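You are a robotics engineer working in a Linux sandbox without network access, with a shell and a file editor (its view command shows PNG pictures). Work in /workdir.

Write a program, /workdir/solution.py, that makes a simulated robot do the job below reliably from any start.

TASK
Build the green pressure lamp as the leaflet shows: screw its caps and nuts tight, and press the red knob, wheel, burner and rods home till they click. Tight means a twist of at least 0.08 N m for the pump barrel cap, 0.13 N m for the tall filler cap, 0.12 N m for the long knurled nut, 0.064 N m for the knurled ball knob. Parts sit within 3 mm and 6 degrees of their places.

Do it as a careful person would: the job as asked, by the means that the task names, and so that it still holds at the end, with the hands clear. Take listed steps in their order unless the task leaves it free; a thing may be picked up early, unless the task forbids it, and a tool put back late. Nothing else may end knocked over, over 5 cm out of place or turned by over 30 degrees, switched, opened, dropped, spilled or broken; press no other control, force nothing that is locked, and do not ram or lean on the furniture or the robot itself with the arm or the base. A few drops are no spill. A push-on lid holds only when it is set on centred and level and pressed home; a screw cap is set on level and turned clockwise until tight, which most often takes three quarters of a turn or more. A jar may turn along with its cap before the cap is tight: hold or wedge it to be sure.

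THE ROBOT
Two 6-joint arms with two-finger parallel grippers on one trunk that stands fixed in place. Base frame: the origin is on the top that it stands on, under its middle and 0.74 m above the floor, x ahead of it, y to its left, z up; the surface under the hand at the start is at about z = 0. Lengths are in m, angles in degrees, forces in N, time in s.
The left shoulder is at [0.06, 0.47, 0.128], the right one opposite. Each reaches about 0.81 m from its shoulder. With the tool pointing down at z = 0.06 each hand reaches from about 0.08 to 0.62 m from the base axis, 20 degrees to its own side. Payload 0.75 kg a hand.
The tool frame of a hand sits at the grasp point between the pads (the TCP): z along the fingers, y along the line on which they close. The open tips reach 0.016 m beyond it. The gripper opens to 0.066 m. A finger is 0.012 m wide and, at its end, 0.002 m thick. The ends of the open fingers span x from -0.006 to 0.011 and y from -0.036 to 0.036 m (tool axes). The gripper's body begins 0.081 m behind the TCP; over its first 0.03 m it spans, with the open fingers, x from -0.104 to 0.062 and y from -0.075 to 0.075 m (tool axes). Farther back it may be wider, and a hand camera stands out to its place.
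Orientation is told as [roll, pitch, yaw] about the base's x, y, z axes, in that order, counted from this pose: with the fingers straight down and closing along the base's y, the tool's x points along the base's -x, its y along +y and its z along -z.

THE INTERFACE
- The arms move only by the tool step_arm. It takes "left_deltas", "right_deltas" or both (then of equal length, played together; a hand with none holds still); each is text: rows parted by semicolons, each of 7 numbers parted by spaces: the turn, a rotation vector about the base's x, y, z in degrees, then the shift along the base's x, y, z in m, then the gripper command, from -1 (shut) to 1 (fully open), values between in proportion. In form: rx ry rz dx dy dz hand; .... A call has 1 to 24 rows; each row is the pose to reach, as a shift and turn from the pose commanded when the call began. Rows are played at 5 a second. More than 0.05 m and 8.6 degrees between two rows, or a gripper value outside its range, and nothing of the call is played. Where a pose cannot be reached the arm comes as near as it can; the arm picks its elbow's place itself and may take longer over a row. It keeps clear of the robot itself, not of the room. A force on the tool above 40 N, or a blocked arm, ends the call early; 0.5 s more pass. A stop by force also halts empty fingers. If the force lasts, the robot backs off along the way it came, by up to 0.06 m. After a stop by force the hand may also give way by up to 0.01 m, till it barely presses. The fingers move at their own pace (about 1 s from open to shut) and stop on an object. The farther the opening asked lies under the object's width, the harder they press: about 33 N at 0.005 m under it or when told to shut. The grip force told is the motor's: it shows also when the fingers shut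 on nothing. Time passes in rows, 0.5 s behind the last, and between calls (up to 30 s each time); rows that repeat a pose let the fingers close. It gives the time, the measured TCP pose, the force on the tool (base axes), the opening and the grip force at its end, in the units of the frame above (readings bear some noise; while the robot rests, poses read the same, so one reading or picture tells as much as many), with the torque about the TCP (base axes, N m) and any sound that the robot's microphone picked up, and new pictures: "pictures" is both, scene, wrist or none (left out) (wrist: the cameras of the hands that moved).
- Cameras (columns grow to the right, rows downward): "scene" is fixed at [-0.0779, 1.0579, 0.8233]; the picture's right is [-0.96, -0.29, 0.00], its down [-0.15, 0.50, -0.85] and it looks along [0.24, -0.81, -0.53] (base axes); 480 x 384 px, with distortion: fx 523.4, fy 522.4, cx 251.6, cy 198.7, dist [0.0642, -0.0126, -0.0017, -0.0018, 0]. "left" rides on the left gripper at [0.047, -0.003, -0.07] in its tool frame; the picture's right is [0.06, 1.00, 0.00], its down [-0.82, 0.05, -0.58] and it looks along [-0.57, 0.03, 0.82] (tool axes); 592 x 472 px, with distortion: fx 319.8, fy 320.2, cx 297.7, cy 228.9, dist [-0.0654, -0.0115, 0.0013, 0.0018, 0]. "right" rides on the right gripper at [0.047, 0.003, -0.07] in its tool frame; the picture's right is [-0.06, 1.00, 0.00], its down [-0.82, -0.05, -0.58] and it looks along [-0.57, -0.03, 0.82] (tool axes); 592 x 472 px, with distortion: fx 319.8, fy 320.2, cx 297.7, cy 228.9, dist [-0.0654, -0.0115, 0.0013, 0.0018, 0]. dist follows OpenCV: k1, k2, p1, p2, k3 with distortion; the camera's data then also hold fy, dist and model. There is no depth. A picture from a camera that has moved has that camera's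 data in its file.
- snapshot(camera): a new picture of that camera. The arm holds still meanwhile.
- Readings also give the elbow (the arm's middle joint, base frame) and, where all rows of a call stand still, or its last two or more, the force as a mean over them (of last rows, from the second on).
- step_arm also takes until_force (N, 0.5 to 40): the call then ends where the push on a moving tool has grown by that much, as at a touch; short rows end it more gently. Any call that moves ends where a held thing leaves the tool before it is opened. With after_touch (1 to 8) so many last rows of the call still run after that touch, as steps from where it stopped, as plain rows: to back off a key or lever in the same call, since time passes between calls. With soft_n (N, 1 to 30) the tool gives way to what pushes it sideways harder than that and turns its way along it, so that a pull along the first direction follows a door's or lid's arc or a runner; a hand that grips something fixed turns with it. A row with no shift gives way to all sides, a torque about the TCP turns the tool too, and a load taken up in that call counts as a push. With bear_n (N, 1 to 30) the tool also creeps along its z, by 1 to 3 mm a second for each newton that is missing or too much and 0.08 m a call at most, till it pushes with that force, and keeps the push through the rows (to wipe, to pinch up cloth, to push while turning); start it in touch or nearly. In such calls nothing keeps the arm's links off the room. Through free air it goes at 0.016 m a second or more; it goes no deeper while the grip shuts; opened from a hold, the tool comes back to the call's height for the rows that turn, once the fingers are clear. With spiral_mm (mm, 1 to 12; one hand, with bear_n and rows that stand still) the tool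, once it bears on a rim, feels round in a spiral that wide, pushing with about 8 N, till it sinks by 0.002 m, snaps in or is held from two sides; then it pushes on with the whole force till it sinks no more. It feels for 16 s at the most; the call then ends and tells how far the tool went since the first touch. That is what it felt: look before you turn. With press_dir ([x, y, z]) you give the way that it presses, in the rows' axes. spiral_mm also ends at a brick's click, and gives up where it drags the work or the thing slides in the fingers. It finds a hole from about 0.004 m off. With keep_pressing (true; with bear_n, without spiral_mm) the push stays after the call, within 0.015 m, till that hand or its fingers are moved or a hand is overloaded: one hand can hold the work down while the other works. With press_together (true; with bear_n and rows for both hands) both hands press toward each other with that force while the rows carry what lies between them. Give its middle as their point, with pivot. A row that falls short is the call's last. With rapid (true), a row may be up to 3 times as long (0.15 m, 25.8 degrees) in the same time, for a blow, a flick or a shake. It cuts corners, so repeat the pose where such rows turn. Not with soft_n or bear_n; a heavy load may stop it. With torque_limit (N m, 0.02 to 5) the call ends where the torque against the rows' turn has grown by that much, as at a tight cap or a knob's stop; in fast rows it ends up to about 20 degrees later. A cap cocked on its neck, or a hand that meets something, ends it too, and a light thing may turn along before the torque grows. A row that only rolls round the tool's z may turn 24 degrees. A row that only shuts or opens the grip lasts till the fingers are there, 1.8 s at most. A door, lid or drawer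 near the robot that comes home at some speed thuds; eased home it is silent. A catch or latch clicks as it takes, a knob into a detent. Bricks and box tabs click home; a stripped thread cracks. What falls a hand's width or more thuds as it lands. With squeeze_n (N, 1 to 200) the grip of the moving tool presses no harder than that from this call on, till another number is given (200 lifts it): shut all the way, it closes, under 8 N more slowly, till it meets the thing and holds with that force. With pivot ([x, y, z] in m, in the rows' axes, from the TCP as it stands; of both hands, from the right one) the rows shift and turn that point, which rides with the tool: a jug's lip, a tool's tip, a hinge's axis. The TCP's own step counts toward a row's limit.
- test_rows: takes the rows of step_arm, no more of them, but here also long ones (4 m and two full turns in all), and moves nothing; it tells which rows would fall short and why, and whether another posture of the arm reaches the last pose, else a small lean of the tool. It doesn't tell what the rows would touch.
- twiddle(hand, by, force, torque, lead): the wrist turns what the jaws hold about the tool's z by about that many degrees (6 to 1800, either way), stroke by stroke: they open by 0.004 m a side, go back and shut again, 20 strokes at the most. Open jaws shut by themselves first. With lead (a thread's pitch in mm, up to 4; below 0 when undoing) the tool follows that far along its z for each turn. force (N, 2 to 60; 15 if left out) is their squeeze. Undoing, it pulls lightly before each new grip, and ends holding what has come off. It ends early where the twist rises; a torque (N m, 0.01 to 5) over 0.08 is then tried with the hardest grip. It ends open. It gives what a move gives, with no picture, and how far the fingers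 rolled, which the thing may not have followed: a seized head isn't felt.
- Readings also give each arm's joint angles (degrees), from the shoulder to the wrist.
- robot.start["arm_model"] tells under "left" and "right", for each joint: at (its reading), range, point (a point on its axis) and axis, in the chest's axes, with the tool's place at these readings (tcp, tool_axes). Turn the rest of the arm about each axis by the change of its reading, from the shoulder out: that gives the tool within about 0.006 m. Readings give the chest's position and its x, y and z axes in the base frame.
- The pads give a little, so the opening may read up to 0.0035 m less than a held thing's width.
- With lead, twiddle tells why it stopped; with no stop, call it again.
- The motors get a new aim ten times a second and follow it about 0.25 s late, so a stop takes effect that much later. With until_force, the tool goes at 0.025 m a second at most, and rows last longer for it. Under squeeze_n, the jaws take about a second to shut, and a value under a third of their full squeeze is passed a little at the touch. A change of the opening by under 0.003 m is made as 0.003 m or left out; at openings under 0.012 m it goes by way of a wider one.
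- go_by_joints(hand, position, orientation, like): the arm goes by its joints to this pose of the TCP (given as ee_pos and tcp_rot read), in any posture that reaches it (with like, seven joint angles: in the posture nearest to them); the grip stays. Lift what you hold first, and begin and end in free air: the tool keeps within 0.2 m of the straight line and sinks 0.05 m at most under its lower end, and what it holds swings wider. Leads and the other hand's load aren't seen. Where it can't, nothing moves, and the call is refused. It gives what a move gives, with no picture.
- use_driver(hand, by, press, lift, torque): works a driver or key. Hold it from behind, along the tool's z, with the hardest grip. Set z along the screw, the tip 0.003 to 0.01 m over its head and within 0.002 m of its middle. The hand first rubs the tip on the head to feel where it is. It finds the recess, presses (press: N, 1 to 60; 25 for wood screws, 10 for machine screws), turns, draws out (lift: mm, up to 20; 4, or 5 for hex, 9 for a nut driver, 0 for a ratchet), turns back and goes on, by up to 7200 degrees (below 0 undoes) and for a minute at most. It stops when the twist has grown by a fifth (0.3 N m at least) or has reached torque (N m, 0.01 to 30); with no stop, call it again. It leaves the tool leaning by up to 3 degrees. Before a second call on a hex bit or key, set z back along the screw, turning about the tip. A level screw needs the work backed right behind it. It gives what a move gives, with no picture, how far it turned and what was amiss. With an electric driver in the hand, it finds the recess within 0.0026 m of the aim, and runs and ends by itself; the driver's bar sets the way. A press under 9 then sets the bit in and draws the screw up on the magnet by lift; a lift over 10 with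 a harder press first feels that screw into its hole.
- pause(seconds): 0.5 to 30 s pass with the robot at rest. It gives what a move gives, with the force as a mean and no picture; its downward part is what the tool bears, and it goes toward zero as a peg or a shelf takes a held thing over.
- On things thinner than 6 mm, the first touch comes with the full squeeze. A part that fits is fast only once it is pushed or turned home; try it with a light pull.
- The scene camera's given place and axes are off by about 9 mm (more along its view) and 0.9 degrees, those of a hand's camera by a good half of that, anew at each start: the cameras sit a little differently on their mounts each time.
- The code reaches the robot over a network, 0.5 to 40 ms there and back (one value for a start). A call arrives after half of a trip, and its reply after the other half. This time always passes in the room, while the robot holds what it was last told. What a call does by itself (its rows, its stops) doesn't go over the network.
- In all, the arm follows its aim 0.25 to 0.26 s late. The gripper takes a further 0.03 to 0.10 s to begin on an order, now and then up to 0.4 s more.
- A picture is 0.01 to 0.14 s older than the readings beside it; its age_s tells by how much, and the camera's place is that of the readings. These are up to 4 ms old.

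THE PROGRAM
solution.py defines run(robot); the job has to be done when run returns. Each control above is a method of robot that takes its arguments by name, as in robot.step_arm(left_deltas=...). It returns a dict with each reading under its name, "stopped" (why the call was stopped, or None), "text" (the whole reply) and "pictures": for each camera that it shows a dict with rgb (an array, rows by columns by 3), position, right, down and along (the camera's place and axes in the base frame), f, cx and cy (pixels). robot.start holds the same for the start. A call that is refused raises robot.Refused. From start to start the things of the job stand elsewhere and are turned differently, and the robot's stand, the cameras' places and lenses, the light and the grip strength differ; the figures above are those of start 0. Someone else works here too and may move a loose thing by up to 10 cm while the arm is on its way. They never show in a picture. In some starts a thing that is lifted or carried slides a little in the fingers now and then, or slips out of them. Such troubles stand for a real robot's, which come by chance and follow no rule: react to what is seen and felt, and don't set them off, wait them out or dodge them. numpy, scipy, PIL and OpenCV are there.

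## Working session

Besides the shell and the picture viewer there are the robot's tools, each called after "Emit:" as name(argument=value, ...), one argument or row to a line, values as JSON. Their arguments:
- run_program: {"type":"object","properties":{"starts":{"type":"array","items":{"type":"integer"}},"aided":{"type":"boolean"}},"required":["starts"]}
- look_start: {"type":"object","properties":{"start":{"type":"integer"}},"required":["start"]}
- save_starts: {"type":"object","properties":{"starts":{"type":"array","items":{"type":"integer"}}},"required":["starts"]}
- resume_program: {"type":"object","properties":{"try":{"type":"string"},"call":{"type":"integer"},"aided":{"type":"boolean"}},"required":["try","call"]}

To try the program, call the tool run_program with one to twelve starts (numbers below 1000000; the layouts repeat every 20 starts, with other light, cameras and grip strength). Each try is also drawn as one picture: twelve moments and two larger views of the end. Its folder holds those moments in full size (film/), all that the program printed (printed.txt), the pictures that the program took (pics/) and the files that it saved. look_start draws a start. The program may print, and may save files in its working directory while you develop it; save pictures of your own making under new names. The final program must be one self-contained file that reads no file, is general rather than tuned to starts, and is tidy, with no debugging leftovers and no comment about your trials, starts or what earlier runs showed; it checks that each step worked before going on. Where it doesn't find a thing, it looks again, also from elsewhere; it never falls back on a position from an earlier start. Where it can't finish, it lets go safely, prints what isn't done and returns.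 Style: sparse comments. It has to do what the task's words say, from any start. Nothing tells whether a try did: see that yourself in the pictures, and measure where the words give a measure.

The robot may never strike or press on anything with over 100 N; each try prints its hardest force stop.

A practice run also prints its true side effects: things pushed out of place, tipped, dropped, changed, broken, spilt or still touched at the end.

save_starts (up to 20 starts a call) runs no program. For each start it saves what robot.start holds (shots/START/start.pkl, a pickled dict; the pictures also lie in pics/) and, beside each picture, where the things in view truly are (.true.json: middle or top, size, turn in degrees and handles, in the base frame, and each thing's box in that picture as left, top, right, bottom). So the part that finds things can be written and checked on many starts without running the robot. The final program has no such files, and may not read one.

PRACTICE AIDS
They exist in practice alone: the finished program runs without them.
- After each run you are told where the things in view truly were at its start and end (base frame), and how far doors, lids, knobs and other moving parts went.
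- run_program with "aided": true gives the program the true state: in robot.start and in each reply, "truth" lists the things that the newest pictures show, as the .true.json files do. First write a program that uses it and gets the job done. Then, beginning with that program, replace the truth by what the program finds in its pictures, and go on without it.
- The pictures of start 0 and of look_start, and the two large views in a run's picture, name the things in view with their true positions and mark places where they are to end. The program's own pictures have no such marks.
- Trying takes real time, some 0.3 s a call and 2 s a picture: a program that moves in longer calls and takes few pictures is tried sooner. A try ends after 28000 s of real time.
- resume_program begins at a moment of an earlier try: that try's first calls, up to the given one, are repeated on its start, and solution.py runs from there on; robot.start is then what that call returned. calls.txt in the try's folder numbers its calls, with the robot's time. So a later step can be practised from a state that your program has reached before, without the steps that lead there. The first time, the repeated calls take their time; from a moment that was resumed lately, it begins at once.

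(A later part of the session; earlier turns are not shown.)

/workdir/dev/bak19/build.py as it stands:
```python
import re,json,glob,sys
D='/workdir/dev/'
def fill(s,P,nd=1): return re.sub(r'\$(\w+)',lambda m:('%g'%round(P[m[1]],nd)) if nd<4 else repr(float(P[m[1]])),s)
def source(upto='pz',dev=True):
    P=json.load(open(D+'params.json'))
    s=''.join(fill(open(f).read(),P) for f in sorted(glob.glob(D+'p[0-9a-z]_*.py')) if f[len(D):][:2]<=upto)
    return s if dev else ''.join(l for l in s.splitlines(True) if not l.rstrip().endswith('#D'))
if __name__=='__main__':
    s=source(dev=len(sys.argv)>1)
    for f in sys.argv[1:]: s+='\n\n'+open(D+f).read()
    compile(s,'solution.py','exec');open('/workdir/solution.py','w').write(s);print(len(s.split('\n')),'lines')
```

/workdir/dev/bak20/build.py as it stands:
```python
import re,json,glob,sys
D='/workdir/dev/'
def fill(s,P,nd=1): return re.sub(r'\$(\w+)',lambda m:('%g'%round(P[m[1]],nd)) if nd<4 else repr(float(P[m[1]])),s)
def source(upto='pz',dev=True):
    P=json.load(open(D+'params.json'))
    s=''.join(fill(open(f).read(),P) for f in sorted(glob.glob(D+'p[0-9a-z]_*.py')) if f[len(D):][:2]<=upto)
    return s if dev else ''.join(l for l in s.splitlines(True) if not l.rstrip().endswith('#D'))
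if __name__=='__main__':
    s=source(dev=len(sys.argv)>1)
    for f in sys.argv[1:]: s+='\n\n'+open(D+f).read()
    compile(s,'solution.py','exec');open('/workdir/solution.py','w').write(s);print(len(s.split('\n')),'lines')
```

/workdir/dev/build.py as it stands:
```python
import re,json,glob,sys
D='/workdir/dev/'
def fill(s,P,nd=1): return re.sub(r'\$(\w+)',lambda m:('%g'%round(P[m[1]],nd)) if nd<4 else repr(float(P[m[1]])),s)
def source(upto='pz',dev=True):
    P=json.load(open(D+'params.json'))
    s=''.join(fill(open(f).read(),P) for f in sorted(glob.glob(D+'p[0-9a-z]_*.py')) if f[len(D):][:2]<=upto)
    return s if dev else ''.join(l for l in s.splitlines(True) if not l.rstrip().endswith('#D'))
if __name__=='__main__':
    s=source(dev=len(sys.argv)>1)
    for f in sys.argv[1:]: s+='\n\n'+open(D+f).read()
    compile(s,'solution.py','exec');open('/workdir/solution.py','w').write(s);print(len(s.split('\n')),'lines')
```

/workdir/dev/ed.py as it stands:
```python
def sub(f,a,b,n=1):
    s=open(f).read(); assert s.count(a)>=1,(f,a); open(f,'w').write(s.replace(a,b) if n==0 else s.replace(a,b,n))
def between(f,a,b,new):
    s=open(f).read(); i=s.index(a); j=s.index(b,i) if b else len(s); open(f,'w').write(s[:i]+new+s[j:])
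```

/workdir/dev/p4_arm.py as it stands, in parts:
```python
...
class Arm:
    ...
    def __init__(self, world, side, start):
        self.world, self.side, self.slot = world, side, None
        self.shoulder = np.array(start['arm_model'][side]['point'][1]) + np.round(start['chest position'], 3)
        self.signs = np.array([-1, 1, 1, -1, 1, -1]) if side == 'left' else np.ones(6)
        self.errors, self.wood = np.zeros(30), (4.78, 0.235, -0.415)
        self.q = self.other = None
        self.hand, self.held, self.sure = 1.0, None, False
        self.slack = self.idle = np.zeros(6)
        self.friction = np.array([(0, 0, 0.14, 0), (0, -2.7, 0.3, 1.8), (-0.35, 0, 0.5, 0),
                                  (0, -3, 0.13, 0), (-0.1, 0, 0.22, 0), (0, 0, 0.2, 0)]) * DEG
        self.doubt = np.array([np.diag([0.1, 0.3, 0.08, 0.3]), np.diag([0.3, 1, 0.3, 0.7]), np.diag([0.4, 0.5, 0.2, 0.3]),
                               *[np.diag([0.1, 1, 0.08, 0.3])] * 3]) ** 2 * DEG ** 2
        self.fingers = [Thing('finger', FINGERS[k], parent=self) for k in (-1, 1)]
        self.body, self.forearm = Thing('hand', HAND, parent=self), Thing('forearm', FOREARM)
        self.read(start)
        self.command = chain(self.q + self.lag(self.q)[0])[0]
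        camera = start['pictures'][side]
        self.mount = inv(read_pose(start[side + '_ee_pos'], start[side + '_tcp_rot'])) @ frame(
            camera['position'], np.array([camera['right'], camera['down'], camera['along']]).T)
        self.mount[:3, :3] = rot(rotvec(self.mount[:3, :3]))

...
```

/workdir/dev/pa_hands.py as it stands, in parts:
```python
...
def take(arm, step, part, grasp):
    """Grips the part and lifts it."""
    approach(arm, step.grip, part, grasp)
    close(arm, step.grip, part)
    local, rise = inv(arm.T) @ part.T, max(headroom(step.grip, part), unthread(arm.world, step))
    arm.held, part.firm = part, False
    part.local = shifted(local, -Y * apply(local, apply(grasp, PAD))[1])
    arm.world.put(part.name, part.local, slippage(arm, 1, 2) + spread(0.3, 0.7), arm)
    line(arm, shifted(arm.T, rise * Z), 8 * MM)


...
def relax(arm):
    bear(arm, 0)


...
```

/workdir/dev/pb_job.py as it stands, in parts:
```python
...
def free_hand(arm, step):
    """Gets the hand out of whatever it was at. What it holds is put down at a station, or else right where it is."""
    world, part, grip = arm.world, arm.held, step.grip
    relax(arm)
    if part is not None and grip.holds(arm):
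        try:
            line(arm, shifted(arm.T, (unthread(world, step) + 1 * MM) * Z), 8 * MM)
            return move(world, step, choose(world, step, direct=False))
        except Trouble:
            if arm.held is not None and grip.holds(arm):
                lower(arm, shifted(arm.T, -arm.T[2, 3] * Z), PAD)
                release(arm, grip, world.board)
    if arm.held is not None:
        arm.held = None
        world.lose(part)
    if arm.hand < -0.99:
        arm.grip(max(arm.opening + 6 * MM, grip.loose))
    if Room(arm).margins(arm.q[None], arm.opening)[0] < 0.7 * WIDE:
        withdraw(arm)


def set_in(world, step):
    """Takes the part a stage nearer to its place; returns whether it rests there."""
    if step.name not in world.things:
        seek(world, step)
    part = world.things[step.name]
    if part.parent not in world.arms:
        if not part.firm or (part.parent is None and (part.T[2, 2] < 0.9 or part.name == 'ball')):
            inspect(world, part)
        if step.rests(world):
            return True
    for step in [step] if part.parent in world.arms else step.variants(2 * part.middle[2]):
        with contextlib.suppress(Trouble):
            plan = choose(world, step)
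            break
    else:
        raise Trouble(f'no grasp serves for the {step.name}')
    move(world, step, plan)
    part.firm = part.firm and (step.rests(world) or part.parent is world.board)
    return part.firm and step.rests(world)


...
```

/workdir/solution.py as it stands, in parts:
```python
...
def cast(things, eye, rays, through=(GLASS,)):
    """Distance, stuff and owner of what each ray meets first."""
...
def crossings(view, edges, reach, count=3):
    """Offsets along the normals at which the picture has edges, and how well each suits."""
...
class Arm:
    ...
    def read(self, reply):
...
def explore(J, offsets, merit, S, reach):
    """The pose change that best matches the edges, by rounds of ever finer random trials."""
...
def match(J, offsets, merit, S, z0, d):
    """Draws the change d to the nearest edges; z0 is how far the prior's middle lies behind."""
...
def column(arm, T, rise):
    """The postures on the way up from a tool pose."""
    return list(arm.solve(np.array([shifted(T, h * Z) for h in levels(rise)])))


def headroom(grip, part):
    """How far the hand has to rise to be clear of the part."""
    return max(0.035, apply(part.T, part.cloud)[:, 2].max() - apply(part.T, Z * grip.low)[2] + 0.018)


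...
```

Emit:
resume_program(
  try="022_start178",
  call=1181,
)

```text
start 178: the program ran to its end; ended at 1758 s after 359 calls; force stops 0; side effects: none; picture: runs/024_start178/film.png
truly, at the start (base frame, m): leather-cupped plunger middle [0.3, -0.345, 0.045], turned -90.0 degrees; fuel strainer middle [0.345, -0.277, 0.023], turned 177.0 degrees; perforated collar middle [0.248, 0.115, 0.035], turned 0.0 degrees; burner plate middle [0.42, 0.145, 0.029], turned -90.0 degrees; brass heat baffle middle [0.255, 0.232, 0.027], turned -90.0 degrees; straight generator middle [0.3, -0.285, 0.057], turned -90.0 degrees; clean glass globe middle [0.43, -0.2, 0.062], turned -90.0 degrees; frame top ring middle [0.42, 0.3, 0.027], turned -90.0 degrees; green enamel hood middle [0.432, -0.389, 0.039], turned -86.0 degrees; pump barrel cap middle [0.225, -0.343, 0.019], turned -33.0 degrees; red pump knob middle [0.272, -0.42, 0.02], turned 98.0 degrees; tall filler cap middle [0.222, -0.279, 0.023], turned -15.0 degrees; black valve handwheel middle [0.225, -0.415, 0.019], turned -90.0 degrees; long knurled nut middle [0.134, -0.305, 0.011], turned -94.0 degrees; twin-mantle burner middle [0.28, -0.174, 0.032], turned 130.0 degrees; frame rod middle [0.215, 0.31, 0.059], turned -90.0 degrees
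truly, at the end (base frame, m): perforated collar middle [0.31, -0.027, 0.099], turned 83.0 degrees; burner plate middle [0.309, -0.028, 0.128], turned -95.0 degrees; brass heat baffle middle [0.31, -0.028, 0.13], turned -96.0 degrees; straight generator middle [0.283, -0.024, 0.169], turned -142.0 degrees; clean glass globe middle [0.43, -0.2, 0.062], turned -90.0 degrees; frame top ring middle [0.42, 0.3, 0.027], turned -90.0 degrees; green enamel hood middle [0.432, -0.389, 0.039], turned -86.0 degrees; pump barrel cap middle [0.303, -0.085, 0.087], turned -155.0 degrees; red pump knob middle [0.303, -0.085, 0.106], turned 33.0 degrees; tall filler cap middle [0.316, 0.03, 0.092], turned -122.0 degrees; black valve handwheel middle [0.252, -0.021, 0.095], turned -138.0 degrees; long knurled nut middle [0.283, -0.024, 0.142], turned 159.0 degrees; twin-mantle burner middle [0.28, -0.174, 0.032], turned 130.0 degrees; frame rod middle [0.215, 0.31, 0.059], turned -90.0 degrees; frame rod middle [0.248, 0.355, 0.059], turned -90.0 degrees; frame rod middle [0.281, 0.31, 0.059], turned -90.0 degrees
```

```bash
cd /workdir/runs/024_start178; grep -E "STEP|RESULT|TROUBLE|plan|at grasp|gripped|stroke|KNOWN|END|Traceback|inspect|>>" out.txt | cut -c1-210 | head -70; grep -B14 -m1 "at grasp" out.txt | cut -c1-200
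```

```text
41/1403 KNOWN {'board': '(0.0 0.0 0.0|0.0 0.0 0.0)', 'tank': '(3.5 3.2 12.1|-0.1 0.1 -6.9)', 'plunger': '(-3.4 -54.4 40.4|-0.1 0.1 -6.9)', 'pump cap': '(-3.3 -54.5 80.2|-0.6 0.2 -6.9)', 'knob': '(-2.8 -54.4 98.
41/1403 STEP nut
45/1426   inspect nut [0.74 0.62] [89. 98.] [0.62 0.3 ] best 0.74 lead 0.32 (-161.3 -217.4 9.9|-28.6 86.3 28.7)
48/1429   inspect nut [0.66 0.59] [152. 160.] [0.59 0.13] best 0.66 lead 0.46 (-160.7 -217.4 10.4|-28.6 86.2 28.6)
51/1436   inspect nut [0.6  0.54] [265. 265.] [0.55 0.05] best 0.60 lead 0.50 (-160.6 -217.5 10.4|-28.9 86.4 28.7)
54/1441   inspect nut [0.63 0.54] [332. 329.] [ 0.84 -0.21] best 0.63 lead 1.04 (-160.6 -217.5 10.3|-29.1 86.2 28.7)
54/1441   plan nut right to board (-80.0 -275.0 22.3|-69.3 69.3 69.3) cost 1.6 = 1.1 + 0.5 lean -170 turn 300>90 [ 47.  -5. 137.  -3.  49.  43.] total 50.1
66/1458    at grasp (4.5 0.3 -5.4|0.3 0.1 -0.3)
67/1460    gripped opening 29.6 [ 2.9 -1.1 11.7]
70/1461   plan nut right to board (-90.6 -270.6 22.3|-35.2 84.9 35.2) cost 0.2 = 0.0 + 0.2 lean -170 turn 0>150 [ 48.  -6. 137.  -3.  51.  88.] total 50.0
98/1481   plan nut right to tank (-27.0 0.0 120.0|0.0 0.0 0.0) cost 3.5 = 0.6 + 2.9 lean 70 turn 210>105 [  46.   13.  114.   91.   51. -126.] total 3.5
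115/1503    at grasp (-0.3 0.0 1.9|0.4 0.2 0.1)
116/1504    gripped opening 19.4 [0.3 0.8 5.3]
208/1582    at grasp (0.1 0.3 0.9|-0.1 -0.6 -0.1)
210/1584    gripped opening 18.5 [-2.2 -6.5  0.1]
216/1590    stroke False borne 0.00 (-26.6 -0.0 120.0|0.6 -0.4 -102.2) tank (3.5 4.0 12.2|-0.1 0.0 -7.5) []
222/1597    gripped opening 18.5 [-1.2 -1.8  0.7]
228/1602    stroke False borne 0.00 (-26.5 -0.0 119.5|0.4 -0.7 -102.4) tank (3.7 4.5 12.2|-0.0 0.0 -7.8) []
234/1610    gripped opening 19.2 [ 0.7  0.3 -0.1]
240/1615    stroke False borne 0.00 (-26.5 -0.0 119.2|0.4 -1.0 -102.3) tank (2.9 4.0 12.2|-0.0 0.0 -7.2) []
246/1623    gripped opening 19.4 [-0.8  0.8 -0.2]
252/1629    stroke False borne 0.00 (-26.5 0.0 118.6|0.4 -0.9 -102.3) tank (2.7 4.3 12.2|-0.0 0.1 -7.4) []
258/1636    gripped opening 19.2 [2.9 4.8 4.3]
264/1642    stroke False borne 0.00 (-26.6 -0.0 117.7|0.3 -1.2 -102.3) tank (2.5 4.2 12.2|-0.0 0.1 -7.2) []
270/1649    gripped opening 19.0 [-2.4 -3.3 -0.2]
276/1655    stroke False borne 0.01 (-26.5 -0.1 117.1|0.3 -1.2 -102.3) tank (2.7 4.3 12.2|-0.0 0.1 -7.2) []
280/1661    gripped opening 19.2 [1.9 5.7 4.5]
286/1666    stroke False borne 0.01 (-26.6 -0.1 116.7|0.1 -1.3 -102.3) tank (1.7 3.9 12.2|-0.0 0.1 -6.3) []
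292/1674    gripped opening 18.5 [-0.7 -2.   0.6]
298/1680    stroke False borne 0.00 (-26.6 -0.1 116.1|-0.0 -1.3 -102.3) tank (0.6 3.7 12.2|-0.0 0.1 -5.6) []
304/1687    gripped opening 18.5 [ 0.2  2.2 -0.1]
311/1700    stroke False borne 0.01 (-26.6 -0.1 115.7|-0.2 -1.5 -102.3) tank (0.2 3.9 12.2|-0.0 0.1 -5.6) []
317/1708    gripped opening 18.5 [ 0.6 -1.   0.4]
318/1714    >> step_arm stopped in row 11 (right hand): the torque grew by the amount asked; the commanded pose is now the measured one stopped in row 11 (right hand): the torque grew by the amount asked; the c
332/1723    stroke False borne 0.19 (-26.7 0.1 115.2|0.2 -0.5 -102.4) tank (-0.5 2.8 12.2|-0.0 0.1 -5.8) []
337/1731    gripped opening 18.5 [-0.4  0.4 -0.6]
351/1740    stroke True borne 0.21 (-26.7 0.4 115.4|0.8 -0.2 -102.5) tank (-0.4 2.9 12.1|0.0 0.1 -5.8) []
355/1745 RESULT nut True 342s (-26.7 0.5 115.5|0.9 0.2 -102.5) []
359/1758 END wall 579 cpu 51
51/1436   fit r51 22 0.54 [1191] cam 0.4 
51/1436   inspect nut [0.6  0.54] [265. 265.] [0.55 0.05] best 0.60 lead 0.50 (-160.6 -217.5 10.4|-28.9 86.4 28.7)
54/1441   fit l54 22 0.58 [504] cam 0.4 
54/1441   inspect nut [0.63 0.54] [332. 329.] [ 0.84 -0.21] best 0.63 lead 1.04 (-160.6 -217.5 10.3|-29.1 86.2 28.7)
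54/1441   plan nut right to board (-80.0 -275.0 22.3|-69.3 69.3 69.3) cost 1.6 = 1.1 + 0.5 lean -170 turn 300>90 [ 47.  -5. 137.  -3.  49.  43.] total 50.1
54/1441   watch 5 best 5.48 own 0.39 far 0.34 slope 38
60/1454   fit r60 22 0.63 [158] cam 0.2 
60/1454   fit r60 ['nut'] 0.79 [72] cam 0.0 
62/1455   fit r62 22 0.72 [110] cam 0.2 
62/1455   fit r62 ['nut'] 0.73 [86] cam 0.0 
62/1455      creep [-0.09 -0.22 -4.27  0.12 -0.1   0.17] [ 0.    0.85  0.2   0.5  -0.66 -0.94] [ 0.  1.  1.  1. -1. -1.] [ 1.2 -0.1  3.2]
63/1456      creep [-0.68 -0.19  0.    0.17 -0.02  0.07] [ 0.    0.    0.12  0.16  0.   -0.25] [ 0.  1.  1.  1. -1. -1.] [0.8 0.5 3.9]
64/1457      creep [-0.49  0.03 -2.5   0.2  -0.04  0.13] [ 0.    0.52  0.16  0.49 -0.35 -0.75] [ 0.  1.  1.  1. -1. -1.] [0.9 0.7 3.9]
65/1458      creep [ 1.44 -0.24 -2.5   0.19 -0.32 -0.5 ] [ 0.    0.29  0.19  0.17 -0.84  0.  ] [ 0.  1.  1.  1. -1. -1.] [1.5 0.9 3.8]
66/1458    at grasp (4.5 0.3 -5.4|0.3 0.1 -0.3)
```

```bash
cd /workdir/dev; cat > /tmp/v.py <<'E'
from ed import *
sub('p4_arm.py',"self.hand, self.held, self.sure = 1.0, None, False","self.hand, self.held, self.step, self.sure = 1.0, None, None, False")
sub('pa_hands.py',"arm.held, part.firm = part, False","arm.held, arm.step, part.firm = part, step, False")
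sub('pb_job.py',"""    world, part, grip = arm.world, arm.held, step.grip
    relax(arm)""","""    step = step if arm.held is None else arm.step
    world, part, grip = arm.world, arm.held, step.grip
    relax(arm)""")
sub('pb_job.py',"for step in [step] if part.parent in world.arms else","for step in [part.parent.step] if part.parent in world.arms else")
E
PYTHONPATH=. python /tmp/v.py; grep -n "\.held = \|\.held, " p*.py | cut -c1-150; python build.py; awk 'length>122 {print FILENAME": "FNR": "length": "$0}' ../solution.py; sed -n '/^def set_in/,/^def advance/p' ../solution.py; (OMP_NUM_THREADS=1 timeout 300 python t_job.py 0 2>&1 | tail -8 | cut -c1-200)
```

```text
p4_arm.py:75:        self.hand, self.held, self.step, self.sure = 1.0, None, None, False
pa_hands.py:90:    arm.held, arm.step, part.firm = part, step, False
pa_hands.py:122:    arm.held = None
pb_job.py:11:    world, part, grip = arm.world, arm.held, step.grip
pb_job.py:22:        arm.held = None
2342 lines
../solution.py: 304: 124:          **dict.fromkeys(('pump cap', 'knob', 'strainer', 'wheel', 'filler cap', 'nut', 'ball'), ((-235, -410), (120, 20)))}
../solution.py: 474: 126:         depth, stuff, _ = (v.reshape(2, -1) for v in cast(scene, eye, view.rays(np.r_[uv - 1.6 * normal, uv + 1.6 * normal])))
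../solution.py: 922: 125:             offsets, merit = (np.vstack(v) for v in zip(*[crossings(*pair, reach, 3 if reach < 10 else 6) for pair in seen]))
../solution.py: 958: 138:         depth, stuff, _ = (v.reshape(coarse.shape[:2]) for v in cast(known + view.hands, view.T[:3, 3], view.rays(coarse.reshape(-1, 2))))
../solution.py: 1031: 123:         d, _, _, hits = match(J, offsets, merit, S, z0, explore(J, offsets, merit, S, reach) if reach > 4 else np.zeros(6))
../solution.py: 1219: 127:         near = np.flatnonzero(((self.points > corners.min((0, 1)) - 0.08) & (self.points < corners.max((0, 1)) + 0.08)).all(1))
../solution.py: 1722: 123:     """The cost of each tool pose, reached from rise above it; infinite where it cannot be had. Also gives the postures."""
../solution.py: 2031: 124:         postures = column(arm, plan.target @ plan.grasp, plan.lift) + column(arm, part.T @ plan.grasp, headroom(grip, part))
def set_in(world, step):
    """Takes the part a stage nearer to its place; returns whether it rests there."""
    if step.name not in world.things:
        seek(world, step)
    part = world.things[step.name]
    if part.parent not in world.arms:
        if not part.firm or (part.parent is None and (part.T[2, 2] < 0.9 or part.name == 'ball')):
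            inspect(world, part)
        if step.rests(world):
            return True
    for step in [part.parent.step] if part.parent in world.arms else step.variants(2 * part.middle[2]):
        with contextlib.suppress(Trouble):
            plan = choose(world, step)
            break
    else:
        raise Trouble(f'no grasp serves for the {step.name}')
    move(world, step, plan)
    part.firm = part.firm and (step.rests(world) or part.parent is world.board)
    return part.firm and step.rests(world)


def advance(world, step):
START 0 83s nut[r2.3 r3.8] rod 1[l1.4 r2.8]
```

```bash
cd /workdir/dev; cp ../solution.py /tmp/pre.py; cat > /tmp/v.py <<'E'
from ed import *
import glob
def anysub(a,b):
    fs=[f for f in glob.glob('p[0-9a-z]_*.py') if a in open(f).read()]; assert len(fs)==1,(a,fs); sub(fs[0],a,b)
anysub("'filler cap', 'nut', 'ball'), ((-235, -410), (120, 20)))}","'filler cap', 'nut', 'ball'),\n                         ((-235, -410), (120, 20)))}")
anysub("(v.reshape(2, -1) for v in cast(scene, eye,","(v.reshape(2, -1)\n                           for v in cast(scene, eye,")
anysub("(np.vstack(v) for v in zip(*[crossings(*pair, reach, 3","(np.vstack(v)\n                              for v in zip(*[crossings(*pair, reach, 3")
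anysub("(v.reshape(coarse.shape[:2]) for v in cast(","(v.reshape(coarse.shape[:2])\n                           for v in cast(")
anysub("d, _, _, hits = match(J, offsets, merit, S, z0, explore(","d, _, _, hits = match(J, offsets, merit, S, z0,\n                              explore(")
anysub("corners.min((0, 1)) - 0.08) & (self.points","corners.min((0, 1)) - 0.08)\n                               & (self.points")
anysub("postures = column(arm, plan.target @ plan.grasp, plan.lift) + column(arm, part.T @ plan.grasp, headroom(grip, part))","postures = (column(arm, plan.target @ plan.grasp, plan.lift)\n                    + column(arm, part.T @ plan.grasp, headroom(grip, part)))")
E
PYTHONPATH=. python /tmp/v.py; python build.py; python -c "
import ast
print(ast.dump(ast.parse(open('/tmp/pre.py').read()))==ast.dump(ast.parse(open('/workdir/solution.py').read())))"; grep -n "say(\|#D\|truth\|open(" ../solution.py; python -m pyflakes ../solution.py 2>&1 | head -5; diff bak21/solution_022.py ../solution.py | grep -c '^[<>]'
```

```text
2349 lines
True
python3.13: No module named pyflakes
67
```

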